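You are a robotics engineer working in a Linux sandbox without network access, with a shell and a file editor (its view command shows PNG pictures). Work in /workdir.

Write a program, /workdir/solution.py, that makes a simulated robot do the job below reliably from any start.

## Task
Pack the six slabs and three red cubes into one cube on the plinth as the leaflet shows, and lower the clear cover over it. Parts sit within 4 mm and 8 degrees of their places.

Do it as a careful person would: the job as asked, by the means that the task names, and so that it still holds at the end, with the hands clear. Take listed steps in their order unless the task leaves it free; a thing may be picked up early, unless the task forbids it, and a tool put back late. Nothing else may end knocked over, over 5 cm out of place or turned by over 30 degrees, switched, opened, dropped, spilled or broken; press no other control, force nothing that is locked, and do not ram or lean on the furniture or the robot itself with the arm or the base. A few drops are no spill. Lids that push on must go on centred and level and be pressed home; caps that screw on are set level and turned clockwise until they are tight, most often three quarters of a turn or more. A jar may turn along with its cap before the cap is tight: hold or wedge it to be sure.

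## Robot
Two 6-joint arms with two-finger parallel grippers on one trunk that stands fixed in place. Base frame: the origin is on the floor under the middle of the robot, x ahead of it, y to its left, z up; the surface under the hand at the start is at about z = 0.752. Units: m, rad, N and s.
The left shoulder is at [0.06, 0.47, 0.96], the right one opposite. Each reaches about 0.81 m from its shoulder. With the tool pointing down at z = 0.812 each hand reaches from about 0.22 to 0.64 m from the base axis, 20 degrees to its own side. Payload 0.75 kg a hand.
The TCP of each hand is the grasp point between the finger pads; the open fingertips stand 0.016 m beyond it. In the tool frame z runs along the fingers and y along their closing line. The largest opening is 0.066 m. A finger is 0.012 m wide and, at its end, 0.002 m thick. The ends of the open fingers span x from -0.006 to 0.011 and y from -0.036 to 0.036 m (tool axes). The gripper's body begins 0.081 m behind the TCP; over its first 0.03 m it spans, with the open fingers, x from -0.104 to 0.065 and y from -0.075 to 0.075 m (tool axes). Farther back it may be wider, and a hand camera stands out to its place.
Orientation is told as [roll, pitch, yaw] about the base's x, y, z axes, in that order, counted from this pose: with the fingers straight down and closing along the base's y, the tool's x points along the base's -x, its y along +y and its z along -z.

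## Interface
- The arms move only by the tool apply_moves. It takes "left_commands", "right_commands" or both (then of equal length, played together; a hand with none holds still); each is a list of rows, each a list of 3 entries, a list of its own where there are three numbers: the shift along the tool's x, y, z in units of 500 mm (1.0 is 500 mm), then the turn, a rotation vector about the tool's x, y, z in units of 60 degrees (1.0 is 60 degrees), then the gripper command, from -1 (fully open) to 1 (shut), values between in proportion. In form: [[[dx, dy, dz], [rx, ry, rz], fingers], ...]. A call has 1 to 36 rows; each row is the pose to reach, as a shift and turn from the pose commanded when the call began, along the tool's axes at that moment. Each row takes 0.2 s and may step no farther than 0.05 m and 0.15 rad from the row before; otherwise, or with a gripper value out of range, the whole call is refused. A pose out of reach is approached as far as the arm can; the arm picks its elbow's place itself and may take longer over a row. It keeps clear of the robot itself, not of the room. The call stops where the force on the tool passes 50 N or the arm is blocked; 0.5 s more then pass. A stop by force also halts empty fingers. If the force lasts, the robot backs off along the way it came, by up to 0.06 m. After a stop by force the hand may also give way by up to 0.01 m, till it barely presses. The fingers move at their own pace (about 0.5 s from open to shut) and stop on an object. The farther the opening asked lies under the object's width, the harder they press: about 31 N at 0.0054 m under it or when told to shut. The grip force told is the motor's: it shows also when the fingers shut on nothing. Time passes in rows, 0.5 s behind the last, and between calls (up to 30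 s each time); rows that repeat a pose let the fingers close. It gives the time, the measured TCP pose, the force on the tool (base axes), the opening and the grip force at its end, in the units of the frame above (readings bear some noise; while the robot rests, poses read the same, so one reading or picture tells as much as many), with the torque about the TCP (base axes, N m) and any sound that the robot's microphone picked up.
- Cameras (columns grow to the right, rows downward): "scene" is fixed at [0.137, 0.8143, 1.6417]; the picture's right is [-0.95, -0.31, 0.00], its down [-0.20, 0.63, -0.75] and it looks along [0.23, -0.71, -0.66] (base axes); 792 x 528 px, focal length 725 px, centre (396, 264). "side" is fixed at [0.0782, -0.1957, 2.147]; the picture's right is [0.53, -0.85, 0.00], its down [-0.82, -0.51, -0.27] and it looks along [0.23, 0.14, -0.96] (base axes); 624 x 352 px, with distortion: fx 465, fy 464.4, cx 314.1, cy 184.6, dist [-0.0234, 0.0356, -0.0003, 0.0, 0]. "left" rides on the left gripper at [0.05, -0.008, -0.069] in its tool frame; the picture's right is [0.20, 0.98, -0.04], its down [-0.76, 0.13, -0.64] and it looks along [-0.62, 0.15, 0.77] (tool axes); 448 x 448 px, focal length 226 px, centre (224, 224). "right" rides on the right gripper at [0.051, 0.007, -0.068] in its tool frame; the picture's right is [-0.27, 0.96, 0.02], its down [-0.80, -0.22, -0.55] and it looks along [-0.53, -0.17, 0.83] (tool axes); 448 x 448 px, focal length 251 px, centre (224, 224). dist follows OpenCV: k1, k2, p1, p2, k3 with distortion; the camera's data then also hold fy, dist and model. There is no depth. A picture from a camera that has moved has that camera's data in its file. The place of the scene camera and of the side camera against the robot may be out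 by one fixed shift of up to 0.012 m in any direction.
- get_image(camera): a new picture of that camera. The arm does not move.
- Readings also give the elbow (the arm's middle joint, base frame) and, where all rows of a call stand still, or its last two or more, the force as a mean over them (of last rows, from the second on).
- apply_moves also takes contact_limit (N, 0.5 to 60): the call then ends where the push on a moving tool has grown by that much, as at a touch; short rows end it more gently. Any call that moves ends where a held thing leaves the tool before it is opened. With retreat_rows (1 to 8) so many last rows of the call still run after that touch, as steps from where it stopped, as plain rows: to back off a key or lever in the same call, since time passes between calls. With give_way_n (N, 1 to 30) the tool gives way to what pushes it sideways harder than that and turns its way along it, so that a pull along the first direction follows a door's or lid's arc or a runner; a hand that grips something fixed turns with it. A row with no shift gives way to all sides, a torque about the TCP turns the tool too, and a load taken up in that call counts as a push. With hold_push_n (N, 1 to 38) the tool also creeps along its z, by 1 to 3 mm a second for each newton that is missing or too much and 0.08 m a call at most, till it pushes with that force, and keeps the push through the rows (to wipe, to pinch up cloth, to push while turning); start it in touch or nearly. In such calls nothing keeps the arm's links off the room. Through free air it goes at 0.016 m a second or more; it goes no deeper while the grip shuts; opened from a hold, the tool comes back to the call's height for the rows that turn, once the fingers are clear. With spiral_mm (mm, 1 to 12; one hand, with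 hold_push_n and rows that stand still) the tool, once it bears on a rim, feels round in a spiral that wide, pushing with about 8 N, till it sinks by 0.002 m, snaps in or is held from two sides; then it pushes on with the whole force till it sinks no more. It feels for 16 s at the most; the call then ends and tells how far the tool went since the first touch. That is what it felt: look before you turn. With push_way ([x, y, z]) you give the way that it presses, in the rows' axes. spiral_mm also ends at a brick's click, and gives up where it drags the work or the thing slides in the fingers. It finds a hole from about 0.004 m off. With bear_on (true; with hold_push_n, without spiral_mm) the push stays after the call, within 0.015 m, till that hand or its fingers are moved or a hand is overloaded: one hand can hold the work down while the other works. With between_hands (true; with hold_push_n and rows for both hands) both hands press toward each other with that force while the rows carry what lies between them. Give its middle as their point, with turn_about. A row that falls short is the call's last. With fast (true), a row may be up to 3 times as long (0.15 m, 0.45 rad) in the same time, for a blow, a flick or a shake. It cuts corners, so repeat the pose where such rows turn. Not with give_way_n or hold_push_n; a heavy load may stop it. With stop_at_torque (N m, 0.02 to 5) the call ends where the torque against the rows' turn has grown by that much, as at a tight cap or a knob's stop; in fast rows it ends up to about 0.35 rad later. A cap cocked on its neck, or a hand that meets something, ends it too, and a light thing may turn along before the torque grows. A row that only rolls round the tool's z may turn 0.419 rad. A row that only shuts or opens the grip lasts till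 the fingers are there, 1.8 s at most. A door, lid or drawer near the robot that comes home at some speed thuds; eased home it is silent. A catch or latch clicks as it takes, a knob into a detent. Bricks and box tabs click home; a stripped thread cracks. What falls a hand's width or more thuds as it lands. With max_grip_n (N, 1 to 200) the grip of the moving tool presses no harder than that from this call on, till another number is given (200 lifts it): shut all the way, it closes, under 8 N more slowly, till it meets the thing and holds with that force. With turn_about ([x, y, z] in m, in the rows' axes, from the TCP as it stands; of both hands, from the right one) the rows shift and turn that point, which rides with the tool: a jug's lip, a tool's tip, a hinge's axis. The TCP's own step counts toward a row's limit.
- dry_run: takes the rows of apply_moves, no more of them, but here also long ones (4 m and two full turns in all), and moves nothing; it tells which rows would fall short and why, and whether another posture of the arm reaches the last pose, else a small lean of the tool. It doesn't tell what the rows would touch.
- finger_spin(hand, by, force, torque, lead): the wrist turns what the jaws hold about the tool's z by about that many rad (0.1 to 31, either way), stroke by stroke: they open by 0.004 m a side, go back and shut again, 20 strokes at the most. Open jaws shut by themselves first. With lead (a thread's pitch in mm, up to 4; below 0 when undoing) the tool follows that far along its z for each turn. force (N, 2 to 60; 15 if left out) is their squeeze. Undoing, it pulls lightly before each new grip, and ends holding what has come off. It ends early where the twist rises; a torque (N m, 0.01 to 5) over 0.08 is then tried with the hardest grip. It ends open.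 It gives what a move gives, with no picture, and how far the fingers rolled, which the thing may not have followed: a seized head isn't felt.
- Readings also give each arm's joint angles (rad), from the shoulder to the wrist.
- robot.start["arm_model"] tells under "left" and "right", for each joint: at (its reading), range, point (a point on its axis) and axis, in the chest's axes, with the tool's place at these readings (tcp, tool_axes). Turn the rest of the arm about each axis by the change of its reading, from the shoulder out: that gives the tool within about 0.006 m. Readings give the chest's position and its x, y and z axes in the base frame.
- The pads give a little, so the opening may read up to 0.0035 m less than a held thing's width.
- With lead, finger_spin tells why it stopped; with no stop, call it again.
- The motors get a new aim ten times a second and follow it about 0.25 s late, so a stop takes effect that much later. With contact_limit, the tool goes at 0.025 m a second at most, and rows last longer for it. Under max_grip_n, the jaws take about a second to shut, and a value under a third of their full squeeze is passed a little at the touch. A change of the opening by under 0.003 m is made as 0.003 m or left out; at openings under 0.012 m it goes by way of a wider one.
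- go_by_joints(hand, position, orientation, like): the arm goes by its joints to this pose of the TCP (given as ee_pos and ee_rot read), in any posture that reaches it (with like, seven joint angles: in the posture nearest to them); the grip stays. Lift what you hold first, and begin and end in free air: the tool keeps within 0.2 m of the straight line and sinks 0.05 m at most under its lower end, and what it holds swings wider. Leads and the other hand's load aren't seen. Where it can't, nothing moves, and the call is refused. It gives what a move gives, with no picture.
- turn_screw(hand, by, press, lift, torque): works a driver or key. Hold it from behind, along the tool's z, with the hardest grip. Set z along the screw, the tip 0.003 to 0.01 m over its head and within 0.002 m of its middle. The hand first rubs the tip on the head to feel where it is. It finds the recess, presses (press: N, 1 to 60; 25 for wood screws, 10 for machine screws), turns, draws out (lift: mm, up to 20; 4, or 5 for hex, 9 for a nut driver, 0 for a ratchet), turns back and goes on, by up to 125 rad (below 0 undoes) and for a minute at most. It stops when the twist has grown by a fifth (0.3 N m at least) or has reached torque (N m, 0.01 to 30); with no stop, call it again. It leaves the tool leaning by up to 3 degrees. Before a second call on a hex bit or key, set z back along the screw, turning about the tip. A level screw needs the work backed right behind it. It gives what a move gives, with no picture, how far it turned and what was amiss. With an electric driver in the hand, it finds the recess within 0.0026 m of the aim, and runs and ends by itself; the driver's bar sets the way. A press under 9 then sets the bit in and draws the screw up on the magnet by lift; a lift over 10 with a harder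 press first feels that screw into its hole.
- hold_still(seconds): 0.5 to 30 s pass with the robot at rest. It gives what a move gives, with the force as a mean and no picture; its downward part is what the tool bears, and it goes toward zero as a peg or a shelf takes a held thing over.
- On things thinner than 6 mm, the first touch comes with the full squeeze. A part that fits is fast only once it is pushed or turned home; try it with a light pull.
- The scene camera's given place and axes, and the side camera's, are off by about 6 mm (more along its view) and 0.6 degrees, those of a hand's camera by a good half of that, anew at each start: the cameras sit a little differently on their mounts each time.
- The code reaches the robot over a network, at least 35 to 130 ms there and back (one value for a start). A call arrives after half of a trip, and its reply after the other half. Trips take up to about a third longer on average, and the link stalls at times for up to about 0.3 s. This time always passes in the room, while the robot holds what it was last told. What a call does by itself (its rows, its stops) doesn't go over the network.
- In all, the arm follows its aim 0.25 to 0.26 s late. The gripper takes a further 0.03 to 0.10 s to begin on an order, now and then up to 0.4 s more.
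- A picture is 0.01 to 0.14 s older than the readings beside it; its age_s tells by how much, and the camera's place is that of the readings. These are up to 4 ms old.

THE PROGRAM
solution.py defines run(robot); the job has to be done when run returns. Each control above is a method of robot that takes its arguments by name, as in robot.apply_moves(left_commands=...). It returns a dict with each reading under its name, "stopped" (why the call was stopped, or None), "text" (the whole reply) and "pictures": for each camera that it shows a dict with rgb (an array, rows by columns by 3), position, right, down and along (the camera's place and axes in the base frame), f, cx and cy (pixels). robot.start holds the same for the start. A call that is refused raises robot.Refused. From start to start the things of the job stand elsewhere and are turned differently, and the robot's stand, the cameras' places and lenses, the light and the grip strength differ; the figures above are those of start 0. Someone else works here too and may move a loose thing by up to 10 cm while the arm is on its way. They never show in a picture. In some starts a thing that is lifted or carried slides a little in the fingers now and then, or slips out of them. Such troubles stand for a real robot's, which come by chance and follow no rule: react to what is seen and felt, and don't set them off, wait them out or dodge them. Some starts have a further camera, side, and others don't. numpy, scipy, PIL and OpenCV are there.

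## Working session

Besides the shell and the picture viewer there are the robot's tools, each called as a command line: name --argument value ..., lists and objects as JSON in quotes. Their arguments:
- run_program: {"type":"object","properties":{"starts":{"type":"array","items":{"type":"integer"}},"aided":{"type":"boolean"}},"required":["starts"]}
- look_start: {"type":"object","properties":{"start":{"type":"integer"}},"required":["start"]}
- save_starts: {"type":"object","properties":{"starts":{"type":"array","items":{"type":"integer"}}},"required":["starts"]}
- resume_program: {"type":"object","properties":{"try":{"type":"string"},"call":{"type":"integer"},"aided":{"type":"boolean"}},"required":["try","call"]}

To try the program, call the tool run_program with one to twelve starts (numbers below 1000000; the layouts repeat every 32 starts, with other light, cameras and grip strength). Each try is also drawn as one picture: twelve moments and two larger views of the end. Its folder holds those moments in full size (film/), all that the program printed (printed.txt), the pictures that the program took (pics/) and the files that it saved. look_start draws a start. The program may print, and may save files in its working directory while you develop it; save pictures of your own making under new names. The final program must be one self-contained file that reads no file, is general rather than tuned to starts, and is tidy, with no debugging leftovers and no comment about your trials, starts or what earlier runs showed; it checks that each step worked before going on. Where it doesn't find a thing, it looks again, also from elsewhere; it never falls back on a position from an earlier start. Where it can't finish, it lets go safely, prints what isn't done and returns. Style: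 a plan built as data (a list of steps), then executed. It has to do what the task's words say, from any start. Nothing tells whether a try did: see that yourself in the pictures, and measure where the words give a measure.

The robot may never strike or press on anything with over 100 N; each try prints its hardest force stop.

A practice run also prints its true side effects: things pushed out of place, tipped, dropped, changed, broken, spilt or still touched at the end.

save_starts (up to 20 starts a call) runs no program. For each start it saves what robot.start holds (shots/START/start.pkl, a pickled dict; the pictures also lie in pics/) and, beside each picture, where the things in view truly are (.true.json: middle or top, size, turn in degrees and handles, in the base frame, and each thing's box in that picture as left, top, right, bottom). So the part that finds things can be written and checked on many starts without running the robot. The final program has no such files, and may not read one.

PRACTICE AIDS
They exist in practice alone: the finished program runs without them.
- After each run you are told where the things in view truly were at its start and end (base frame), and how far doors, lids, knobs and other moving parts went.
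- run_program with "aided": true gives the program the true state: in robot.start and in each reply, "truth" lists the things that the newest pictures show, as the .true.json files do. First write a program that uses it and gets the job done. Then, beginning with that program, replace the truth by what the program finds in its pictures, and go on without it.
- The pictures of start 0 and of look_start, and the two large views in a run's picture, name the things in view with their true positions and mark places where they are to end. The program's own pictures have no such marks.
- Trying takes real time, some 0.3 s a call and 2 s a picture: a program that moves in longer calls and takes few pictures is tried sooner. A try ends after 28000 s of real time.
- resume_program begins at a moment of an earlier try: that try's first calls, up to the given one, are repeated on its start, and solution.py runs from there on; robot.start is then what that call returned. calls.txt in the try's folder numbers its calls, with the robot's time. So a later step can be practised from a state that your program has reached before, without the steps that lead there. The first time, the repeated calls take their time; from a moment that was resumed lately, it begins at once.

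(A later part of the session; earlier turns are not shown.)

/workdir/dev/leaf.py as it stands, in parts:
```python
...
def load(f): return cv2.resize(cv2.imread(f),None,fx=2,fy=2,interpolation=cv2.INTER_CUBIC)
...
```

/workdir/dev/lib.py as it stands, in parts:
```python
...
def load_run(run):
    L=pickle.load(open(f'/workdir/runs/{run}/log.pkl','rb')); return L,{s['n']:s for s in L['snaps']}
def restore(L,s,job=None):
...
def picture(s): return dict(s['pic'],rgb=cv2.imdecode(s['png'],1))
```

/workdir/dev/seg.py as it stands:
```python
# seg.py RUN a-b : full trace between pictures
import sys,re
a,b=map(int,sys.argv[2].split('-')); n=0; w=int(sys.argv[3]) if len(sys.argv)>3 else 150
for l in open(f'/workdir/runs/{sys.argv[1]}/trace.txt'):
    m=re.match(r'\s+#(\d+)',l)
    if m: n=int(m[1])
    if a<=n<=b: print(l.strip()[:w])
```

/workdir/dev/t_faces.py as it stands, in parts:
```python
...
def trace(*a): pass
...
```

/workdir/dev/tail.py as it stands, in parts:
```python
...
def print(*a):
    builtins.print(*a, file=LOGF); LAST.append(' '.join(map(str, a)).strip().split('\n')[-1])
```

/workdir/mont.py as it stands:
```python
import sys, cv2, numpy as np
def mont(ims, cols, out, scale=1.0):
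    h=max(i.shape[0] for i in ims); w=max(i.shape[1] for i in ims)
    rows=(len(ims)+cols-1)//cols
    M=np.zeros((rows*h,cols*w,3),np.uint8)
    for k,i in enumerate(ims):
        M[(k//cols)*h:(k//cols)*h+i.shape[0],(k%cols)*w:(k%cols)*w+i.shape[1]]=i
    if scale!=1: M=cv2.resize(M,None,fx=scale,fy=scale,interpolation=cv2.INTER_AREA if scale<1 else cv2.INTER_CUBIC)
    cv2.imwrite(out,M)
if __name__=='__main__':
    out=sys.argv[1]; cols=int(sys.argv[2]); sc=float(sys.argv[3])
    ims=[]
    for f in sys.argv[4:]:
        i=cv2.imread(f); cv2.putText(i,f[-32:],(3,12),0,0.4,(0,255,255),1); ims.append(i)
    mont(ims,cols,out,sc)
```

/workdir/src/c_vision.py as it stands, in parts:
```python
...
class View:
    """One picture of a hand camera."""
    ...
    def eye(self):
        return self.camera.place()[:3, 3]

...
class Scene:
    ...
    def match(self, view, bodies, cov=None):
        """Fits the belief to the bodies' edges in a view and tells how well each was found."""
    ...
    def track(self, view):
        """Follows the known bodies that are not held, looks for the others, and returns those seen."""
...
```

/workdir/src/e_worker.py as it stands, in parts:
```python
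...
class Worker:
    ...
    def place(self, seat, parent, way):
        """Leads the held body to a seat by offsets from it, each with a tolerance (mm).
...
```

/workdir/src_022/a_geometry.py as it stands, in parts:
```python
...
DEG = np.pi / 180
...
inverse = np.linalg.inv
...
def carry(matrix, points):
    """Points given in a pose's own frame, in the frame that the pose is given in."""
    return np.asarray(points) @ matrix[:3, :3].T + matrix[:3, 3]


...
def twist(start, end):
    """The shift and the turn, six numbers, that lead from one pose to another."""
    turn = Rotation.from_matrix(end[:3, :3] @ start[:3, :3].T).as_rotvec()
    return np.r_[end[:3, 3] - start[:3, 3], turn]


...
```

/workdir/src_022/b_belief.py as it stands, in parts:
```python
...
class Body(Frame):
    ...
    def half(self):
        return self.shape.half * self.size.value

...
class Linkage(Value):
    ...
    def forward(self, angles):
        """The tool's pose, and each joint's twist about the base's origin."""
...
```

View /workdir/tmp/b.png

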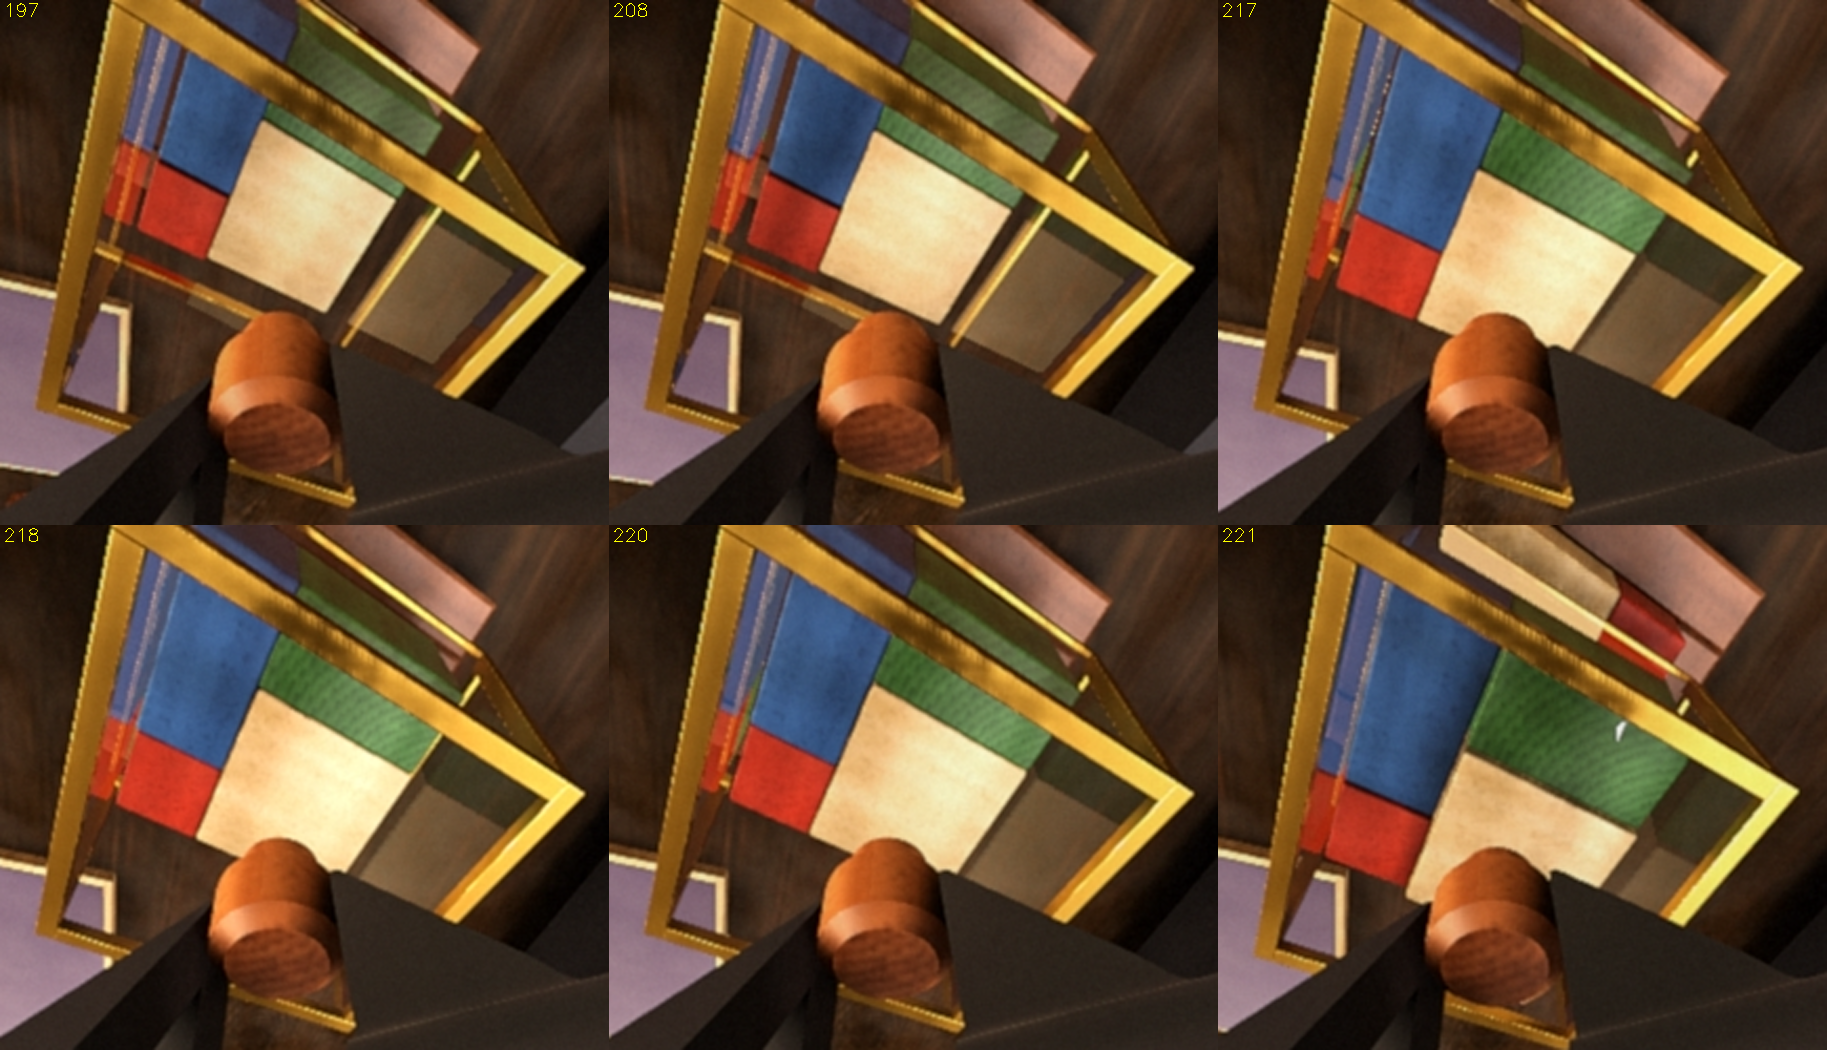

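```bash
cd /workdir/dev; cat > t_path.py <<'EOF'
from lib import *
L,S=load_run(sys.argv[1]); a,b=map(int,sys.argv[2].split('-')); j=None
f=lambda a,k=1e3:'['+' '.join('%.1f'%v for v in np.ravel(a)*k)+']'
P0=None
for n in range(a,b+1):
    j=restore(L,S[n],j)
    if P0 is None: P0=j.plinth.place(); C=j.held.value; hb=j.held; off=j.arm.linkage.value.copy()
    foot=lambda q: carry(inverse(P0)@j.arm.linkage.forward(q+off)[0]@C,-hb.half()*Z)
    v=View(picture(S[n]),j.arm); j.scene.track(v)
    print(n,'read',f(foot(j.arm.linkage.angles)),'belief',f(carry(inverse(P0)@hb.place(),-hb.half()*Z)),'plinth',f((inverse(P0)@j.plinth.place())[:3,3]),'%.1f'%(twist(P0,j.plinth.place())[5]/DEG),'slack',f(twist(np.eye(4),j.arm.tool.value)/np.repeat([1,DEG*1e3],3)))
    for m in L['moves']:
        if m['n']==n and 'q1' in m: print('     ',m['kind'],'aim',f(foot(m['aim'])),'fw',m['fw'],'dq',f(m['q1']-m['q0']),'dc',f(m['c1']-m['c0']),'lag',f(m['q1']-m['c1']))
EOF
OPENBLAS_NUM_THREADS=1 python3 t_path.py 024_start52 200-221
```

```text
200 read [0.9 -1.9 98.8] belief [0.6 -1.5 97.9] plinth [0.0 -0.0 0.0] 0.0 slack [0.1 -0.2 0.9 -0.1 -0.2 -0.1]
      run aim [0.7 -1.1 89.1] fw [0 0 1 1 0 0] dq [-1.5 0.2 42.2 1.8 -41.1 -6.5] dc [0.1 0.4 41.7 -0.1 -39.9 -7.4] lag [0.7 52.2 3.3 -3.3 0.2 0.2]
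201 read [1.1 -2.5 85.9] belief [0.5 -1.9 84.9] plinth [0.1 -0.1 0.0] -0.0 slack [0.1 -0.1 1.1 -0.1 -0.4 -0.1]
202 read [1.1 -2.5 85.9] belief [0.4 -1.9 84.7] plinth [0.1 -0.2 0.0] -0.0 slack [0.1 -0.2 1.2 -0.1 -0.5 -0.1]
      trim aim [1.1 -1.5 86.0] fw [0 0 1 1 0 0] dq [-0.6 3.2 -5.5 1.0 2.4 -1.2] dc [0.4 0.0 0.0 0.2 -2.6 0.0] lag [0.6 52.7 3.0 -4.3 3.0 0.6]
203 read [1.1 -2.5 85.9] belief [0.4 -1.9 84.6] plinth [0.1 -0.2 0.0] -0.0 slack [0.2 -0.2 1.3 -0.1 -0.5 -0.1]
      trim aim [1.1 -1.5 86.0] fw [0 0 1 1 0 0] dq [-0.5 2.4 -4.1 1.0 1.8 -1.3] dc [0.4 0.0 0.0 0.2 -2.6 0.0] lag [0.3 51.9 4.4 -4.5 5.0 0.5]
204 read [1.1 -2.5 85.9] belief [0.4 -1.8 84.5] plinth [0.0 -0.2 0.0] -0.1 slack [0.2 -0.2 1.4 -0.1 -0.5 -0.1]
      trim aim [1.1 -1.5 86.0] fw [0 0 1 1 0 0] dq [-0.5 2.4 -4.1 1.0 1.8 -1.2] dc [0.4 0.0 0.0 0.2 -2.5 0.0] lag [-0.2 51.9 4.4 -4.7 7.5 0.5]
205 read [1.1 -2.5 85.9] belief [0.4 -1.8 84.5] plinth [-0.0 -0.2 0.0] -0.1 slack [0.2 -0.2 1.4 -0.1 -0.5 -0.1]
      trim aim [1.1 -1.5 86.0] fw [0 0 1 1 0 0] dq [-0.5 2.4 -4.1 1.0 1.8 -1.2] dc [0.4 0.0 0.0 0.2 -2.4 0.0] lag [-0.6 51.9 4.4 -4.8 9.9 0.5]
206 read [1.1 -2.5 85.9] belief [0.3 -1.8 84.5] plinth [-0.0 -0.2 0.0] -0.1 slack [0.2 -0.2 1.4 -0.2 -0.6 -0.1]
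      trim aim [1.1 -1.6 86.0] fw [0 0 1 1 0 0] dq [-0.5 2.4 -4.2 1.0 1.9 -1.2] dc [0.4 0.0 0.0 0.2 -2.4 0.0] lag [-1.1 51.9 4.4 -5.0 12.3 0.5]
207 read [1.1 -2.5 85.9] belief [0.3 -1.8 84.5] plinth [-0.1 -0.3 0.0] -0.1 slack [0.2 -0.2 1.4 -0.2 -0.6 -0.1]
208 read [1.1 -2.5 85.9] belief [0.3 -1.8 84.5] plinth [-0.1 -0.2 0.0] -0.1 slack [0.3 -0.3 1.4 -0.2 -0.6 -0.1]
      trim aim [1.1 -1.6 82.2] fw [0 1 1 1 0 0] dq [-0.8 2.0 0.1 2.3 -16.1 -0.6] dc [0.5 39.9 0.0 0.2 -4.6 0.0] lag [-1.8 11.5 8.7 -3.9 -1.0 1.2]
209 read [2.5 1.2 85.0] belief [1.8 1.8 83.9] plinth [-0.1 -0.2 0.0] -0.1 slack [0.2 -0.3 1.1 -0.2 -0.5 -0.1]
      trim aim [1.1 -1.5 81.8] fw [0 1 1 1 1 0] dq [-1.4 3.8 -4.4 4.0 13.0 -3.3] dc [0.5 4.4 0.0 0.0 12.5 0.0] lag [-2.6 8.8 8.2 -2.4 -1.7 -1.4]
210 read [0.9 -1.7 84.0] belief [0.1 -0.9 82.7] plinth [-0.1 -0.2 0.0] -0.1 slack [0.2 -0.2 1.2 -0.2 -0.6 -0.1]
      trim aim [1.1 -1.5 82.0] fw [0 1 1 1 0 0] dq [-0.5 7.4 0.2 0.9 1.8 -0.8] dc [-0.2 2.9 0.0 -0.0 -8.0 0.0] lag [-1.7 11.9 11.5 -3.5 6.5 -2.4]
211 read [0.2 -3.4 79.8] belief [-0.4 -2.9 79.2] plinth [-0.1 -0.2 0.0] -0.1 slack [0.2 -0.2 0.6 -0.2 -0.5 -0.1]
      trim aim [0.9 -1.3 79.9] fw [0 1 1 1 0 0] dq [-1.0 1.8 -2.9 2.4 -7.5 -1.7] dc [0.2 0.0 0.0 0.1 -5.8 0.0] lag [-2.3 14.7 6.4 -2.5 7.4 -2.5]
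212 read [1.3 -0.8 79.8] belief [0.7 -0.4 79.2] plinth [-0.1 -0.2 0.0] -0.1 slack [0.2 -0.1 0.5 -0.2 -0.5 -0.1]
213 read [1.5 -0.7 79.8] belief [0.8 -0.3 79.2] plinth [0.0 -0.2 0.0] 0.0 slack [0.1 -0.1 0.5 -0.1 -0.4 -0.1]
      trim aim [1.1 -1.3 77.3] fw [0 1 1 1 0 0] dq [-0.6 2.5 -4.3 1.5 -2.2 -0.9] dc [0.1 3.6 0.0 0.0 0.1 0.0] lag [-2.4 13.3 2.9 -3.3 4.6 -2.2]
214 read [1.9 0.5 79.8] belief [1.2 0.8 79.2] plinth [0.1 -0.3 0.0] 0.0 slack [0.2 -0.0 0.5 -0.1 -0.4 -0.1]
      trim aim [1.1 -1.2 77.2] fw [0 1 1 1 1 0] dq [-1.2 3.0 -1.9 3.5 4.8 -2.5] dc [0.1 3.6 0.0 -0.0 9.8 0.0] lag [-2.8 10.8 4.1 -1.6 -1.5 -3.0]
215 read [1.0 -0.8 78.6] belief [0.5 -0.5 78.4] plinth [0.1 -0.2 0.0] -0.0 slack [0.0 -0.1 0.3 -0.1 -0.3 -0.1]
      trim aim [1.0 -1.2 77.1] fw [0 1 1 1 1 0] dq [-0.7 0.3 0.3 1.7 -1.2 -0.1] dc [-0.2 2.2 0.0 -0.1 0.1 0.0] lag [-2.2 6.1 9.6 -2.1 -6.0 -1.3]
216 read [0.9 -1.2 78.3] belief [0.4 -0.7 78.0] plinth [0.1 -0.3 0.0] -0.0 slack [-0.0 -0.2 0.3 -0.1 -0.3 -0.1]
      run aim [0.8 -1.0 58.5] fw [1 0 1 1 0 0] dq [0.7 3.1 69.0 -1.1 -72.8 -8.4] dc [1.6 -47.7 85.5 -2.2 -84.1 -12.3] lag [-2.5 56.3 -5.5 -2.6 6.3 2.6]
217 read [1.0 -1.9 54.7] belief [0.5 -1.3 54.1] plinth [0.3 -0.5 0.0] -0.1 slack [-0.1 -0.2 0.6 -0.1 -0.3 -0.0]
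      trim aim [1.0 -1.4 59.3] fw [1 0 1 1 1 0] dq [-0.3 -7.2 1.1 1.9 12.3 -1.0] dc [0.3 -6.6 0.0 0.0 8.3 0.0] lag [-2.3 53.5 3.5 -2.4 3.7 3.1]
218 read [-0.6 -5.6 58.2] belief [-0.9 -4.8 57.4] plinth [-0.0 -3.4 0.0] -0.8 slack [0.0 -0.6 0.7 -0.1 -0.4 -0.1]
      trim aim [0.5 -4.5 58.2] fw [0 0 1 1 0 0] dq [-0.7 1.9 -3.4 1.8 -10.5 -3.8] dc [-3.5 0.0 0.0 -0.1 -10.1 0.0] lag [0.7 54.3 2.4 -2.2 4.7 0.6]
219 read [0.7 -2.0 58.4] belief [0.3 -1.4 57.5] plinth [-0.0 -3.4 0.0] -0.8 slack [0.1 -0.4 0.8 -0.2 -0.3 -0.1]
      trim aim [0.7 -4.2 58.3] fw [0 0 1 1 1 0] dq [-0.9 -0.6 1.5 1.7 3.7 -1.9] dc [-1.0 0.0 0.0 -0.4 12.0 0.0] lag [1.9 52.4 6.0 -2.0 -4.6 0.6]
220 read [-0.1 -3.7 58.5] belief [-0.3 -2.9 57.4] plinth [-0.1 -3.4 0.0] -0.8 slack [0.1 -0.7 1.0 -0.1 -0.3 -0.1]
      run aim [0.1 -4.3 28.1] fw [0 1 1 1 0 0] dq [-4.5 -15.3 73.6 5.0 -102.2 -19.3] dc [-0.1 52.6 97.5 3.0 -111.5 -2.8] lag [-1.5 -17.5 -15.1 -1.5 4.1 -14.0]
221 read [4.8 3.2 45.2] belief [4.7 4.2 44.4] plinth [3.6 12.5 0.0] 0.3 slack [-0.2 -0.5 0.8 0.0 -0.1 -0.1]
      run aim [-31.1 -172.3 29.8] fw [0 1 1 0 0 1] dq [61.5 -467.7 834.7 -331.3 -223.3 3126.2] dc [61.7 -486.0 823.7 -340.3 -228.3 3118.6] lag [-2.0 1.4 -1.3 8.5 7.4 -6.7]
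```

```bash
cd /workdir; cat > dev/t_inside.py <<'EOF'
import re,glob,sys
for r in sorted(glob.glob('/workdir/runs/0*/trace.txt')):
    if r.split('/')[3][:3]<'015': continue
    on=False; out=[]; c0=None
    for l in open(r):
        if l.startswith('STEP'):
            if on and out: print(r.split('/')[3][:3]+r.split('/')[3][9:],' '.join(out))
            on='lower the cover' in l; out=[]
        m=re.match(r'\s+#(\d+) c(\d+)',l)
        if m: dc=int(m[2])-(c0 or 0); c0=int(m[2])
        if on and 'hold cover' in l: out.append('H')
        if on and 'Setback' in l: out.append('SETBACK')
        m=re.match(r'\s+miss \[(\S+) (\S+) (\S+)\].*held',l)
        if on and m: out.append('%s%.1f/%.0f'%('|'*(dc==1),(float(m[1])**2+float(m[2])**2)**.5,float(m[3])))
EOF
python3 dev/t_inside.py | cut -c1-260
```

```text
01533 2.4/1 1.2/1 1.0/2 |1.0/-2 0.5/-1 |0.5/-5 0.6/-2 |0.9/-6 2.2/-4 0.9/-5 0.9/4 1.7/2 0.9/4 2.7/3 |2.8/-1 1.1/-1 1.6/1 1.6/2 0.4/1 |0.4/-3 0.6/-3 1.1/-3 0.9/-3 1.2/-2 0.6/-2 |0.6/-6 3.7/-5 3.5/-3 3.3/-20 SETBACK
01533 1.6/2 1.1/2 |1.0/-2 1.2/-0 1.3/0 0.9/2 |0.9/-2 0.9/-3 0.5/-3 1.2/-2 1.9/-2 1.3/-2 |1.3/-6 1.2/-6 0.6/9 0.7/10 0.3/4 0.9/2 0.1/2 |17.1/-11 SETBACK
01535 1.4/5 0.7/2 0.3/4 2.2/2 |4.5/-2 2.4/-2 0.4/-2 0.4/-2 0.4/-2 0.9/-2 |0.9/-6 0.8/-1 |0.8/-5 0.5/-2 0.5/-2 0.8/4 0.6/2 1.0/1 0.8/0
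01536 1.7/1 1.6/3 |1.7/-1 1.7/-1 2.3/2 2.0/2 3.0/1 1.3/1 |1.3/-3 0.9/-2 0.9/-2 1.3/1 2.4/1 0.8/2 |0.8/-2 0.7/-2 0.6/-2 0.1/3 2.5/0 1.0/4 1.2/4 1.1/4 0.8/1 0.9/-1
01542 1.6/4 0.5/1 3.0/4 1.7/1 |1.5/-3 0.5/-3 0.2/-3 1.8/-4 2.3/2 0.5/2 |2.2/-2 1.1/-2 1.5/0 1.1/0 0.3/3 |0.2/-1 1.8/1 0.3/2 1.3/2 1.9/-1 1.5/-1
01546 1.0/0 1.6/3 |2.2/0 1.4/1 0.6/2 |0.6/-2 |0.6/-6 0.5/-4 1.1/-2 0.3/1 1.9/3 1.0/6 2.4/8 1.9/3 2.1/1 0.7/1 0.6/0 0.4/-0
01547 1.6/3 1.3/3 |1.3/-1 1.7/-1 1.1/-1 1.3/-1 0.5/-0 |0.5/-4 0.5/-4 0.6/-4 1.5/4 1.1/0 0.7/2 |0.7/-2 0.6/-2 |0.6/-6 1.9/-5 2.2/1 0.1/2 |0.1/-2 0.4/-2 0.8/3 1.3/2 0.5/0
01566 1.0/2 1.0/1 |1.0/-3 0.4/2 |0.4/-2 |0.4/-6 0.5/-4 0.4/-4 1.2/1 2.4/4 2.0/3 |2.0/-1 0.9/-3 1.0/-2 0.4/-2 |0.4/-6 0.7/-6 0.5/1 |0.6/-3 0.9/-2 0.7/-2 1.1/2 0.9/3 0.9/0
01569 0.9/-2 0.7/2 |0.7/-3 1.2/1 1.2/1 1.6/3 0.3/3 |0.3/-1 |0.3/-5 2.2/-5 1.1/-2 0.9/1 1.1/1 2.1/4 1.8/4 0.9/-0 1.3/1
01571 2.8/8 1.3/4 1.4/-3 2.5/0 1.5/-0 2.9/3 |2.8/-1 0.4/0 |0.3/-4 0.4/-0 |0.4/-4 0.9/-4 1.2/2 1.2/2 0.7/3 1.5/8 2.8/5 1.0/-2 1.5/2 0.6/-0
01575 1.2/1 2.1/3 |2.1/-1 0.4/-1 |0.4/-5 0.4/-5 0.9/-5 2.7/-2 1.7/1 0.8/-0 |1.0/-4 1.5/-2 1.7/0 1.0/0 0.5/-0 |0.5/-4 0.8/-2 1.2/-1 0.9/-1 |0.7/-5 2.0/-3 0.1/-2 1.2/2 1.1/2 0.9/2 1.0/2 0.6/3 0.3/-0
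01577 0.7/2 1.3/1 |1.3/-3 1.4/-1 1.1/-1 0.5/-1 |0.5/-4 0.9/-2 3.3/-1 1.1/-0 0.7/-0 |0.7/-4 3.2/-4 1.2/-1 1.3/0 1.5/2 0.6/2 1.3/2 1.7/2 1.5/3 0.8/4 2.2/5 0.4/1 2.4/-5 1.4/0
016100 H 0.0/0 0.1/-0 |0.0/-4 0.9/-1 1.0/-0 1.2/0 1.0/0 0.4/0 |0.4/-4 1.5/-4 0.4/-1 |0.4/-5 1.2/1 1.2/1 1.2/1 2.5/1 1.0/1 0.9/2 1.8/1 0.6/2 0.3/-1
016101 H 1.0/1 1.7/3 |1.7/-1 2.3/2 0.4/2 |0.6/-2 0.9/-2 1.4/-2 0.5/-0 |0.5/-4 1.9/3 0.9/2 0.2/-0 0.8/1 1.6/1
016102 H 2.0/2 1.2/2 |1.2/-2 1.3/-0 0.7/1 |0.9/-3 1.2/-2 0.9/-0 |1.0/-4 1.2/-2 0.9/-0 1.4/-2 1.3/-0 1.4/1 0.1/-0
016108 H 0.1/3 0.9/4 0.6/1 |0.5/-3 0.1/-3 0.6/-2 1.9/-2 0.4/-1 |0.3/-5 2.3/-4 0.7/-1 |0.8/-5 1.0/-0 1.2/3 2.0/2 2.2/4 2.1/6 1.3/1 1.1/-0
016109 H 1.7/4 2.1/4 0.6/3 0.7/1 |0.6/-3 0.3/1 |0.7/-3 0.7/-3 0.2/-1 |0.2/-5 0.9/-0 0.2/3 0.4/2 1.2/-1
016111 H 2.8/6 1.6/2 1.6/3 |1.7/-0 1.8/0 1.6/0 0.6/0 |0.7/-4 0.5/-4 1.7/-4 H 2.9/6 0.9/2 1.5/3 |1.4/-1 1.4/-1 1.7/-4 2.8/1 0.4/1 |0.4/-3 1.9/-3 1.4/-2 2.0/2 2.3/3 2.6/2 |2.5/-2 0.4/-1 1.6/3 1.5/6 3.1/4 1.6/-2 0.3/-2 1.0/4 2.2/4 1.7/4 0.8/0 1.4/0
01633 H 2.1/-1 1.4/-0 0.9/-1 |0.9/-5 0.6/2 |0.6/-2 0.5/-2 0.5/-2 0.9/0 |0.9/-4 0.8/-2 0.9/-1 0.9/2 0.8/1 1.3/0
01676 H 2.4/3 1.3/3 1.3/3 |4.2/3 0.8/4 |0.1/-0 |0.1/-5 0.1/-4 0.8/-3 0.3/-1 1.5/3 2.1/2 1.6/4 1.3/5 2.5/4 0.5/0 1.0/-0
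01697 H 1.6/2 2.0/4 3.4/7 2.5/5 1.0/0 |0.6/-6 2.9/-6 0.5/-2 0.5/-1 |0.9/-5 1.9/-2 0.7/-1 |0.6/-5 0.9/-4 1.3/1 0.9/2 1.4/6 1.7/2 1.1/2 1.5/2 2.3/5 2.1/4 2.2/4 1.2/2 0.9/-1
017106 H 1.8/3 2.5/3 |2.6/-1 3.0/2 1.4/2 0.4/2 |0.4/-2 |0.6/-5 2.9/-6 0.8/-2 3.1/2 1.2/2 0.6/2 1.3/3 0.6/2 1.3/1
017128 H 1.8/3 1.6/2 |1.4/-1 1.4/-1 1.0/-1 2.5/-1 0.6/-1 |0.5/-5 1.1/-4 0.2/-2 0.4/-1 |0.4/-5 0.3/0 1.0/3 1.1/0 1.0/1
017129 SETBACK
017129 SETBACK
017129 H 1.9/5 1.0/2 1.1/2 |1.0/-2 0.6/-1 |0.7/-5 0.5/-2 |0.6/-6 0.4/-1 1.7/5 0.7/1 1.8/3 1.5/6 2.5/6 2.3/4 0.6/-1 1.2/-0
017130 SETBACK
017130 H 0.5/5 1.2/0 0.2/3 |0.6/-0 |0.6/-4 1.6/1 1.7/1 1.4/1 0.2/1 |0.2/-3 0.0/-2 0.8/3 1.1/3 1.1/0
017131 SETBACK
017131 SETBACK
017132 H 1.3/2 0.8/-0 |1.1/-3 2.1/-2 0.7/-2 0.3/-2 |0.3/-6 1.5/-3 1.9/1 0.2/1 |0.3/-3 1.1/-3 0.9/-1 0.9/-1 0.5/0 1.5/-2 1.8/4 1.7/3 1.3/2 1.0/0 1.6/-1
017133 H 1.3/2 1.3/1 |2.3/-3 0.5/-2 0.4/-0 |0.5/-5 1.2/-2 1.0/1 1.6/3 0.3/5 3.0/3 |2.9/-1 1.1/-3 1.3/-3 0.9/-1 1.9/0 1.0/-0 0.5/3 0.9/-1
017135 H 4.3/7 0.6/2 2.5/3 |2.8/-0 1.0/-0 1.0/-0 1.0/-0 0.5/-2 |0.5/-6 2.3/-3 2.3/-3 |2.4/-7 0.8/-3 1.4/0 1.7/2 1.6/2 1.6/4 2.7/6 0.7/2 1.5/2 1.9/5 1.4/6 3.2/6 1.9/1 0.5/-0 0.6/-0
017137 H 1.3/5 1.1/3 0.8/0 |0.9/-4 0.7/-2 0.6/-2 |0.6/-6 0.8/-4 0.5/-0 |0.4/-4 0.3/0 0.4/4 0.6/1 0.4/2 0.4/1
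017143 H 2.4/4 1.0/2 1.1/1 |1.1/-3 0.8/-1 |0.8/-5 0.6/-1 |0.5/-5 0.2/-2 0.7/1 0.5/0 1.1/-0
019131 SETBACK
019131 H 3.3/3 1.3/-6 1.2/-6 1.3/-7
019131 H 2.8/6 0.4/-0 1.3/3 |1.3/-1 0.4/-0 |0.8/-4 1.1/-2 1.4/1 0.5/2 |0.5/-2 1.3/5 0.9/1 0.9/2 0.6/-1
020134 H 4.0/3 1.1/3 0.6/-2 |0.7/-6 0.4/-2 0.2/-1 |0.2/-5 0.5/-2 |0.4/-6 0.4/-2 1.8/1 1.6/1 0.3/4 2.2/4 1.6/1 1.5/1 0.5/3 0.9/-1
020136 H 2.7/5 1.4/1 1.4/2 |1.5/-2 0.4/-3 0.2/-2 0.6/-1 |0.7/-5 0.2/-2 0.4/-1 |0.4/-5 1.7/2 0.1/2 0.8/-1 0.9/2 1.1/-0
020138 H 0.7/4 0.8/1 0.7/3 |1.1/0 1.9/2 1.3/2 1.8/2 1.6/2 1.1/2 |1.0/-2 0.7/-2 1.9/-1 1.5/-1 0.3/-1 |0.2/-5 1.0/-2 1.0/-2 1.9/-1 0.4/3 1.7/2 1.3/3 0.7/1 0.1/-1
020139 H 2.0/2 0.6/5 1.9/6 0.1/1 0.5/-0 |0.6/-4 2.2/2 1.8/2 0.1/-1 |0.7/-5 0.5/-3 1.2/-2 2.0/-2 0.3/-1 |0.3/-5 0.8/-1 0.4/2 1.5/3 1.6/3 1.5/3 1.6/3 0.9/3 0.6/-2
020140 H 1.9/3 1.6/3 |1.7/-1 1.6/-1 0.2/-1 |0.3/-5 1.0/-5 1.3/-3 2.4/2 1.2/2 1.9/2 |2.2/-2 1.9/-1 0.8/0 1.7/3 1.5/3 0.9/3 2.0/4 2.3/4 2.3/4 0.4/2 1.2/0
020141 H 1.8/-0 2.8/-3 0.4/-0 |1.7/-2 1.9/-1 1.3/-0 0.4/-1 |0.4/-5 0.1/-3 0.3/-3 0.7/-2 |0.7/-6 1.8/2 0.4/3 2.1/2 0.5/2 0.5/1 0.4/-1
020142 H 1.1/2 1.6/3 |1.6/-1 1.5/-1 1.3/-1 1.5/0 2.1/-0 0.3/1 |0.5/-3 0.5/-3 0.8/-0 |0.8/-4 0.0/-4 1.5/-2 1.1/1 1.4/2 1.9/2 2.2/6 1.1/2 1.8/3 2.3/5 0.9/5 1.6/4 2.4/2 0.4/-0 0.1/-1
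020160 H 2.0/2 1.9/1 1.5/1 |1.5/-3 0.8/-2 0.3/-2 0.3/0 |0.3/-4 1.4/-2 2.4/1 0.8/2 |0.4/-2 0.3/-2 1.9/4 0.9/2 1.6/2 1.6/4 2.4/5 0.2/2 0.1/-0
020161 H 1.6/5 1.2/1 2.0/3 |2.2/-0 1.2/2 1.1/2 0.9/2 0.8/2 |0.8/-2 0.6/-1 |0.6/-5 1.2/-5 0.5/-2 1.8/2 1.6/3 1.1/4 1.0/6 1.9/3 0.8/2 1.6/2 1.8/4 1.7/5 1.8/5 1.2/2 1.6/0 1.7/-0 1.6/0 1.0/0
020163 H 1.4/5 2.5/2 1.3/1 1.9/5 1.2/4 1.0/0 |0.9/-4 1.6/-4 0.4/-3 |0.3/-7 1.4/-6 0.9/-2 3.3/2 1.3/1 1.1/4 |1.1/-0 1.1/-0 0.8/-2 1.8/4 0.9/2 1.1/2 0.9/0
021131 SETBACK
021131 H 0.9/2 2.2/-1
021131 H 2.1/7 1.7/3 0.8/4 1.6/4 1.3/0 |1.1/-4 0.8/-3 1.1/-3 0.9/-2 0.7/-2 1.4/-0 |1.4/-4 0.7/-1 |0.8/-6 1.6/-4 0.8/-1 2.2/5 1.6/4 1.4/-2 1.1/-2 1.0/2 1.1/0
02216 H 1.0/1 0.8/1 |0.8/-3 0.4/-1 |0.3/-5 0.1/-2 |0.2/-6 1.8/2 1.7/3 0.1/3 1.1/2 0.7/1 0.5/-0
022162 H 1.3/2 1.3/-1 |1.3/-4 0.7/-3 1.1/-1 3.9/3 2.1/3 2.2/2 |2.4/-2 0.6/-2 |0.6/-6 0.9/-3 0.7/-2 1.3/-2 1.1/-0 0.7/1 1.4/1 0.6/0 1.1/0
022164 H 0.6/2 1.4/5 0.4/1 |0.3/-3 0.6/-1 |1.0/-5 0.3/-4 0.4/-3 0.4/-2 0.8/0 |0.8/-4 0.9/-2 1.3/1 0.4/0 1.1/0 0.5/2 0.4/-0
022165 H 1.1/3 0.8/-0 |0.5/-4 1.6/-3 0.7/-1 |0.7/-5 2.1/1 0.6/2 |0.6/-2 0.6/-2 0.8/2 0.8/3 0.7/0
022167 H 2.4/5 1.4/2 1.0/-1 |0.9/-5 1.0/-1 1.0/-1 1.5/-1 0.8/-1 |0.8/-5 1.5/-2 1.2/0 1.1/0 1.2/1 1.3/1 |1.3/-3 0.9/-3 1.2/1 0.5/1 1.5/6 0.5/1 1.3/2 0.8/0
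02217 H 0.8/5 0.8/1 0.7/2 |0.7/-2 0.5/-2 |0.5/-6 1.2/0 1.7/2 0.7/3 |0.5/-1 1.1/4 0.8/2 1.1/5 1.7/6 1.1/1 0.6/0
02218 H 0.9/2 0.3/4 3.0/1 |4.1/-3 1.4/-4 0.4/-4 H 2.5/6 2.2/3 0.1/1 1.2/4 2.4/6 4.1/5 0.4/-0 |1.4/-5 0.4/-2 0.7/-2 0.7/-3 1.4/-3 0.7/-2 |0.7/-6 0.4/-2 1.6/-2 1.4/2 1.4/2 2.5/3 |2.5/-1 0.6/0 2.8/6 1.9/4 0.8/-2 0.5/2 0.8/-1
02219 H 1.9/1 0.9/-0 |0.8/-4 1.8/-0 1.2/-1 0.6/-1 |0.5/-5 0.4/-0 |0.4/-5 0.4/-0 1.3/2 2.6/1 0.4/2 1.4/-0
02220 SETBACK
02220 H 0.8/1 1.3/4 |1.5/-1 0.6/-1 |0.5/-5 0.7/-3 2.9/-1 |2.9/-5 3.3/-3 0.5/-1 1.2/2 1.3/3 0.2/0
02221 H 1.1/-3 0.2/-4 0.3/1 |0.5/-2 1.0/0 0.9/0 0.5/1 |0.5/-3 0.9/-4 0.6/-2 0.9/-2 1.8/2 0.7/3 |0.5/-1 2.2/1 0.8/2 2.0/1 2.3/4 0.6/4 0.8/1 0.7/-0
023196 H 2.6/1 3.2/5 0.6/2 0.3/-0 |0.4/-4 0.3/-1 |0.3/-5 0.3/-0 |0.6/-3 1.1/-1 1.1/-1 1.6/2 1.4/2 0.2/2 0.3/-5 0.8/0 1.2/1 0.7/-1
023197 H 1.3/3 0.3/-1 |0.2/-5 1.2/-2 1.1/-0 1.1/-0 0.5/-0 |0.5/-4 0.3/-3 0.2/-2 |0.2/-6 0.2/-0 0.6/0 1.1/3 1.3/0
023199 H 3.2/7 2.9/5 1.9/2 2.0/3 |2.0/-1 2.8/3 0.7/4 2.1/3 0.8/0 |1.3/-4 3.6/-4 0.6/-0 |0.7/-4 1.2/-0 0.9/-0 3.4/5 1.3/2 2.1/2 1.9/5 2.8/5 2.3/4 0.2/-1 0.8/0
02348 H 2.1/4 1.5/1 1.1/2 |1.0/-2 0.5/-1 |0.5/-4 0.6/-3 1.2/-2 1.2/-2 1.3/-2 0.6/1 |1.0/-2 1.7/-1 1.7/-1 0.9/-1 1.9/1 0.2/3 0.9/2 1.3/1
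02349 H 1.5/2 0.9/-4 0.2/-2 |0.3/-6 0.1/-2 0.1/-1 |0.1/-5 1.3/2 1.4/2 1.2/3 0.6/3 |0.7/-1 1.0/1 0.4/1 1.0/0
02350 H 0.7/4 4.2/2 1.1/1 0.8/6 0.9/2 |1.4/-2 0.6/-2 0.4/-2 0.7/-2 1.4/-2 0.8/-2 |0.8/-6 0.8/-2 1.4/-2 0.5/0 |0.5/-4 1.1/-1 2.0/0 1.6/-0 2.0/-0 0.5/-0 0.9/3 0.9/0 1.0/0
024197 H 0.9/1 1.4/3 |1.4/-0 1.3/-0 1.8/2 1.1/2 1.1/2 1.1/2 |1.0/-2 3.7/-2 0.4/-1 |0.4/-5 0.7/-2 1.2/0 1.2/0 0.1/0 0.9/2 1.0/2 1.3/0
024200 H 3.4/2 2.0/4 2.3/2 1.1/2 0.4/1 |0.4/-3 0.8/-0 |0.8/-4 0.6/-2 0.5/0 |0.4/-4 0.9/1 0.6/2 0.7/1 0.3/-0
024201 H 0.3/3 1.6/4 0.8/-0 |0.8/-4 1.2/-5 0.8/-1 |0.4/-5 0.8/-4 0.4/1 |0.4/-3 0.4/-3 0.5/0 0.4/3 0.1/3 0.9/-0
024202 H 2.2/3 0.2/3 1.7/3 |1.7/-1 0.9/-3 0.1/-3 0.5/-1 |0.5/-5 0.9/-3 1.1/-1 1.9/1 1.7/1 0.1/1 |0.4/-3 1.4/-3 0.6/-1 1.4/2 1.5/3 0.9/-1
024203 H 2.5/2 1.1/3 1.8/2 |1.8/-2 1.4/1 1.4/2 1.7/2 1.0/4 1.4/-2 |1.5/-6 1.7/-3 1.8/1 1.8/0 0.8/2 |0.9/-2 0.6/-2 0.9/-1 1.4/2 1.3/0 1.9/-0 0.7/0
02452 H 1.3/3 1.2/4 3.0/4 2.0/-4 1.8/-4 H 0.8/3 1.1/3 |1.0/-0 1.0/-0 1.0/-0 1.0/-0 0.9/-0 0.9/-0 |0.9/-4 3.0/-4 0.2/-2 2.2/1 0.6/1 |0.6/-3 1.9/-3 0.4/-2 0.2/-2 0.5/4 1.6/1 2.3/1 0.9/1 6.4/-19 SETBACK
02452 H 1.3/4 0.8/0 1.4/2 |1.4/-2 1.6/2 1.7/2 0.8/2 |0.8/-2 0.4/-2 |0.4/-6 2.0/-3 1.6/-2 3.1/0 1.3/-0 2.0/-1 1.2/4 2.3/1 0.6/0 1.1/3 1.3/0
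02453 H 1.6/4 2.4/5 2.6/5 0.8/-1 1.7/2 |1.8/-2 2.2/3 0.1/3 |0.4/-1 |0.4/-5 0.8/-3 0.5/-0 1.3/2 1.1/4 1.5/8 1.6/3 0.6/0 0.2/0
```

```bash
cd /workdir; python3 dev/seg.py 024_start51 184-200 220 | head -60; cat tmp/faces.log | wc -l; cd dev; cat > t_rows.py <<'EOF'
from lib import *
L,S=load_run('024_start51'); j=restore(L,S[max(S)])
for m in L['moves'][-14:]:
    a=[a for a in j.arms if a.side==m['side']][0]
    print(m['n'],m['kind'],'q0',m['q0'],'aim',m['aim'],'c0',m['c0'],a.linkage.forward(m['q0'])[0][:3,3],a.linkage.forward(m['aim'])[0][:3,3])
print(a.linkage.limits)
EOF
OPENBLAS_NUM_THREADS=1 python3 t_rows.py
```

```text
#184 c551 l k13 re10/9 bo2/4 | re10/9
miss [-0.6 -1.4 0.1] [0.2 0.3 -0.5]
#185 c553 l k12 re9/9 bo2/5 | re9/9 | WEED
miss [0.5 -0.5 0.1] [0.1 -0.1 -0.1]
gripped [23.6 22.7]
#186 c556 l k12 bl6/9 gr1/9 gr1/9 pl0/9 cr2/9 bo7/8 bo1/9
#187 c558 l k12 bl6/9 gr2/9 gr1/9 cr3/9 bo6/8 bo1/9
hold red 0.41>1.00 [ -0.9  -1.4 -13.2  -0.1  -1.5   0.1]
SHORT ["left hand out of reach, approached as far as the arm can: row 21 (row 21: the arm would meet the robot's body; short by 0.012 m and 0.035 rad)"]
SHORT ["left hand out of reach, approached as far as the arm can: row 1 (row 1: the arm would meet the robot's body; short by 0.01 m and 0.087 rad)"]
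SHORT ["left hand out of reach, approached as far as the arm can: row 2 (row 2: the arm would meet the robot's body; short by 0.005 m and 0.07 rad)"]
#188 c562 l k12 bl1/1 pl1/4
#189 c563 l k12 bl1/1 pl1/3
#190 c564 l k12 bl1/2 pl1/3
Setback in 'pack the red part at cell (2, 2, 2)': the work is not where it was
STEP pack the red part at cell (2, 2, 2) call 564 k 1.001
Setback in 'pack the red part at cell (2, 2, 2)': row 9 steps farther than a row can; nothing moved
STEP pack the red part at cell (2, 2, 2) call 566 k 1.001
Setback in 'pack the red part at cell (2, 2, 2)': row 9 steps farther than a row can; nothing moved
STEP pack the red part at cell (2, 2, 2) call 568 k 1.001
Setback in 'pack the red part at cell (2, 2, 2)': row 9 steps farther than a row can; nothing moved
STEP pack the red part at cell (2, 2, 2) call 570 k 1.001
Setback in 'pack the red part at cell (2, 2, 2)': row 9 steps farther than a row can; nothing moved
STEP pack the red part at cell (2, 2, 2) call 572 k 1.001
Setback in 'pack the red part at cell (2, 2, 2)': row 9 steps farther than a row can; nothing moved
STEP pack the red part at cell (2, 2, 2) call 574 k 1.001
Setback in 'pack the red part at cell (2, 2, 2)': row 9 steps farther than a row can; nothing moved
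STEP pack the red part at cell (2, 2, 2) call 576 k 1.001
Setback in 'pack the red part at cell (2, 2, 2)': row 9 steps farther than a row can; nothing moved
STEP pack the red part at cell (2, 2, 2) call 578 k 1.001
Setback in 'pack the red part at cell (2, 2, 2)': row 9 steps farther than a row can; nothing moved
STEP pack the red part at cell (2, 2, 2) call 580 k 1.001
Setback in 'pack the red part at cell (2, 2, 2)': row 9 steps farther than a row can; nothing moved
Not done: pack the red part at cell (2, 2, 2); lower the cover over the cube; push the plinth back to where it stood; centre the cover; take the hands clear
6
184 run q0 [ 0.508  0.974  0.93   0.066  0.704 -0.11 ] aim [ 0.51   1.077  0.791  0.07   0.747 -0.119] c0 [ 0.508  0.974  0.9    0.069  0.721 -0.111] [0.638 0.138 0.809] [0.649 0.13  0.789]
185 run q0 [ 0.51   1.077  0.792  0.079  0.746 -0.126] aim [ 1.097  0.541  1.404 -0.566  1.048  1.362] c0 [ 0.512  1.071  0.776  0.072  0.751 -0.122] [0.648 0.129 0.789] [0.382 0.046 0.904]
186 run q0 [ 1.097  0.544  1.406 -0.566  1.047  1.36 ] aim [ 1.101  0.561  1.43  -0.59   1.013  1.4  ] c0 [ 1.099  0.498  1.405 -0.569  1.053  1.365] [0.381 0.046 0.902] [0.381 0.046 0.888]
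187 run q0 [ 1.1    0.556  1.434 -0.587  1.011  1.4  ] aim [ 1.688  2.016  0.473  0.053  3.817 -1.731] c0 [ 1.103  0.555  1.431 -0.594  1.009  1.403] [0.381 0.047 0.889] [0.016 0.041 0.738]
190 run q0 [ 1.253  0.985  1.082 -0.356  1.862  0.443] aim [0.356 2.159 0.483 0.009 3.652 2.731] c0 [ 1.69   2.011  0.458  0.055  3.821 -1.734] [0.252 0.101 0.803] [0.4   0.344 0.68 ]
190 run q0 [ 1.253  0.985  1.082 -0.356  1.862  0.443] aim [0.356 2.159 0.483 0.009 3.652 2.731] c0 [ 1.69   2.011  0.458  0.055  3.821 -1.734] [0.252 0.101 0.803] [0.4   0.344 0.68 ]
190 run q0 [ 1.253  0.985  1.082 -0.356  1.862  0.443] aim [0.356 2.159 0.483 0.009 3.652 2.731] c0 [ 1.69   2.011  0.458  0.055  3.821 -1.734] [0.252 0.101 0.803] [0.4   0.344 0.68 ]
190 run q0 [ 1.253  0.985  1.082 -0.356  1.862  0.443] aim [0.356 2.159 0.483 0.009 3.652 2.731] c0 [ 1.69   2.011  0.458  0.055  3.821 -1.734] [0.252 0.101 0.803] [0.4   0.344 0.68 ]
190 run q0 [ 1.253  0.985  1.082 -0.356  1.862  0.443] aim [0.356 2.159 0.483 0.009 3.652 2.731] c0 [ 1.69   2.011  0.458  0.055  3.821 -1.734] [0.252 0.101 0.803] [0.4   0.344 0.68 ]
190 run q0 [ 1.253  0.985  1.082 -0.356  1.862  0.443] aim [0.356 2.159 0.483 0.009 3.652 2.731] c0 [ 1.69   2.011  0.458  0.055  3.821 -1.734] [0.252 0.101 0.803] [0.4   0.344 0.68 ]
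190 run q0 [ 1.253  0.985  1.082 -0.356  1.862  0.443] aim [0.356 2.159 0.483 0.009 3.652 2.731] c0 [ 1.69   2.011  0.458  0.055  3.821 -1.734] [0.252 0.101 0.803] [0.4   0.344 0.68 ]
190 run q0 [ 1.253  0.985  1.082 -0.356  1.862  0.443] aim [0.356 2.159 0.483 0.009 3.652 2.731] c0 [ 1.69   2.011  0.458  0.055  3.821 -1.734] [0.252 0.101 0.803] [0.4   0.344 0.68 ]
190 run q0 [ 1.253  0.985  1.082 -0.356  1.862  0.443] aim [0.356 2.159 0.483 0.009 3.652 2.731] c0 [ 1.69   2.011  0.458  0.055  3.821 -1.734] [0.252 0.101 0.803] [0.4   0.344 0.68 ]
190 run q0 [ 1.253  0.985  1.082 -0.356  1.862  0.443] aim [0.356 2.159 0.483 0.009 3.652 2.731] c0 [ 1.69   2.011  0.458  0.055  3.821 -1.734] [0.252 0.101 0.803] [0.4   0.344 0.68 ]
[[-3.054  3.054]
 [-1.815  1.222]
 [ 0.035  3.107]
 [-3.054  3.054]
 [-1.833  2.199]
 [-3.054  3.054]]
```

```bash
cd /workdir/dev; cat > t_lagmax.py <<'EOF'
import pickle,sys,numpy as np
np.set_printoptions(suppress=True,precision=0,linewidth=200)
L=pickle.load(open(f'/workdir/runs/{sys.argv[1]}/log.pkl','rb'))
M=[m for m in L['moves'] if 'q1' in m]
lim=np.array(L['start']['arm_model']['left']['range'])[[0,1,3,4,5,6]]
print(sys.argv[1],np.abs([m['q1']-m['c1'] for m in M]).max(0)*1e3,'beyond',np.abs([m['aim']-np.clip(m['aim'],*lim.T) for m in M]).max(0)*1e3)
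EOF
for r in ../runs/02[0234]_*; do python3 t_lagmax.py $(basename $r); done; grep -l SHORT ../runs/01[4-9]*/trace.txt ../runs/02*/trace.txt
```

```text
020_start134 [11. 58. 51. 12. 23. 19.] beyond [0. 0. 0. 0. 0. 0.]
020_start136 [17. 62. 37. 14. 17. 15.] beyond [0. 0. 0. 0. 0. 0.]
020_start138 [13. 54. 33. 18. 17. 21.] beyond [0. 0. 0. 0. 0. 0.]
020_start139 [15. 59. 30. 11. 16. 11.] beyond [0. 0. 0. 0. 0. 0.]
020_start140 [15. 62. 31. 17. 18. 14.] beyond [0. 0. 0. 0. 0. 0.]
020_start141 [15. 65. 55. 14. 29. 15.] beyond [0. 0. 0. 0. 0. 0.]
020_start142 [12. 60. 31. 12. 18. 15.] beyond [0. 0. 0. 0. 0. 0.]
020_start160 [21. 62. 37. 17. 17. 13.] beyond [0. 0. 0. 0. 0. 0.]
020_start161 [17. 60. 37. 11. 17. 11.] beyond [0. 0. 0. 0. 0. 0.]
020_start163 [18. 61. 32. 15. 16. 21.] beyond [0. 0. 0. 0. 0. 0.]
022_start16 [14. 59. 29. 13. 16. 13.] beyond [0. 0. 0. 0. 0. 0.]
022_start162 [13. 56. 38. 14. 20. 16.] beyond [0. 0. 0. 0. 0. 0.]
022_start164 [11. 61. 35. 13. 15. 13.] beyond [0. 0. 0. 0. 0. 0.]
022_start165 [13. 62. 40. 10. 17. 15.] beyond [0. 0. 0. 0. 0. 0.]
022_start167 [17. 61. 56. 12. 29. 17.] beyond [0. 0. 0. 0. 0. 0.]
022_start17 [17. 59. 40. 14. 16. 12.] beyond [0. 0. 0. 0. 0. 0.]
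022_start18 [10. 62. 38. 13. 17. 18.] beyond [0. 0. 0. 0. 0. 0.]
022_start19 [19. 61. 37. 18. 17. 20.] beyond [0. 0. 0. 0. 0. 0.]
022_start20 [16. 55. 35. 11. 17. 16.] beyond [0. 0. 0. 0. 0. 0.]
022_start21 [15. 54. 35. 15. 17. 14.] beyond [0. 0. 0. 0. 0. 0.]
023_start196 [11. 57. 38. 12. 21. 15.] beyond [0. 0. 0. 0. 0. 0.]
023_start197 [31. 59. 43. 21. 22. 16.] beyond [0. 0. 0. 0. 0. 0.]
023_start199 [12. 66. 41. 12. 24. 14.] beyond [0. 0. 0. 0. 0. 0.]
023_start48 [13. 58. 36. 13. 18. 15.] beyond [0. 0. 0. 0. 0. 0.]
023_start49 [15. 61. 48. 12. 20. 15.] beyond [0. 0. 0. 0. 0. 0.]
023_start50 [12. 66. 53. 14. 24. 13.] beyond [0. 0. 0. 0. 0. 0.]
024_start197 [24. 58. 41. 14. 21. 16.] beyond [0. 0. 0. 0. 0. 0.]
024_start200 [21. 62. 49. 14. 24. 16.] beyond [0. 0. 0. 0. 0. 0.]
024_start201 [33. 61. 51. 27. 25. 16.] beyond [0. 0. 0. 0. 0. 0.]
024_start202 [10. 57. 34. 15. 19. 17.] beyond [0. 0. 0. 0. 0. 0.]
024_start203 [14. 57. 40. 14. 18. 15.] beyond [0. 0. 0. 0. 0. 0.]
024_start51 [ 437. 1027.  626.  413. 1960. 2178.] beyond [   0.  937.    0.    0. 1617.    0.]
024_start52 [20. 63. 30. 19. 14. 17.] beyond [0. 0. 0. 0. 0. 0.]
024_start53 [22. 63. 35. 14. 18. 20.] beyond [0. 0. 0. 0. 0. 0.]
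../runs/024_start203/trace.txt
../runs/024_start51/trace.txt
```

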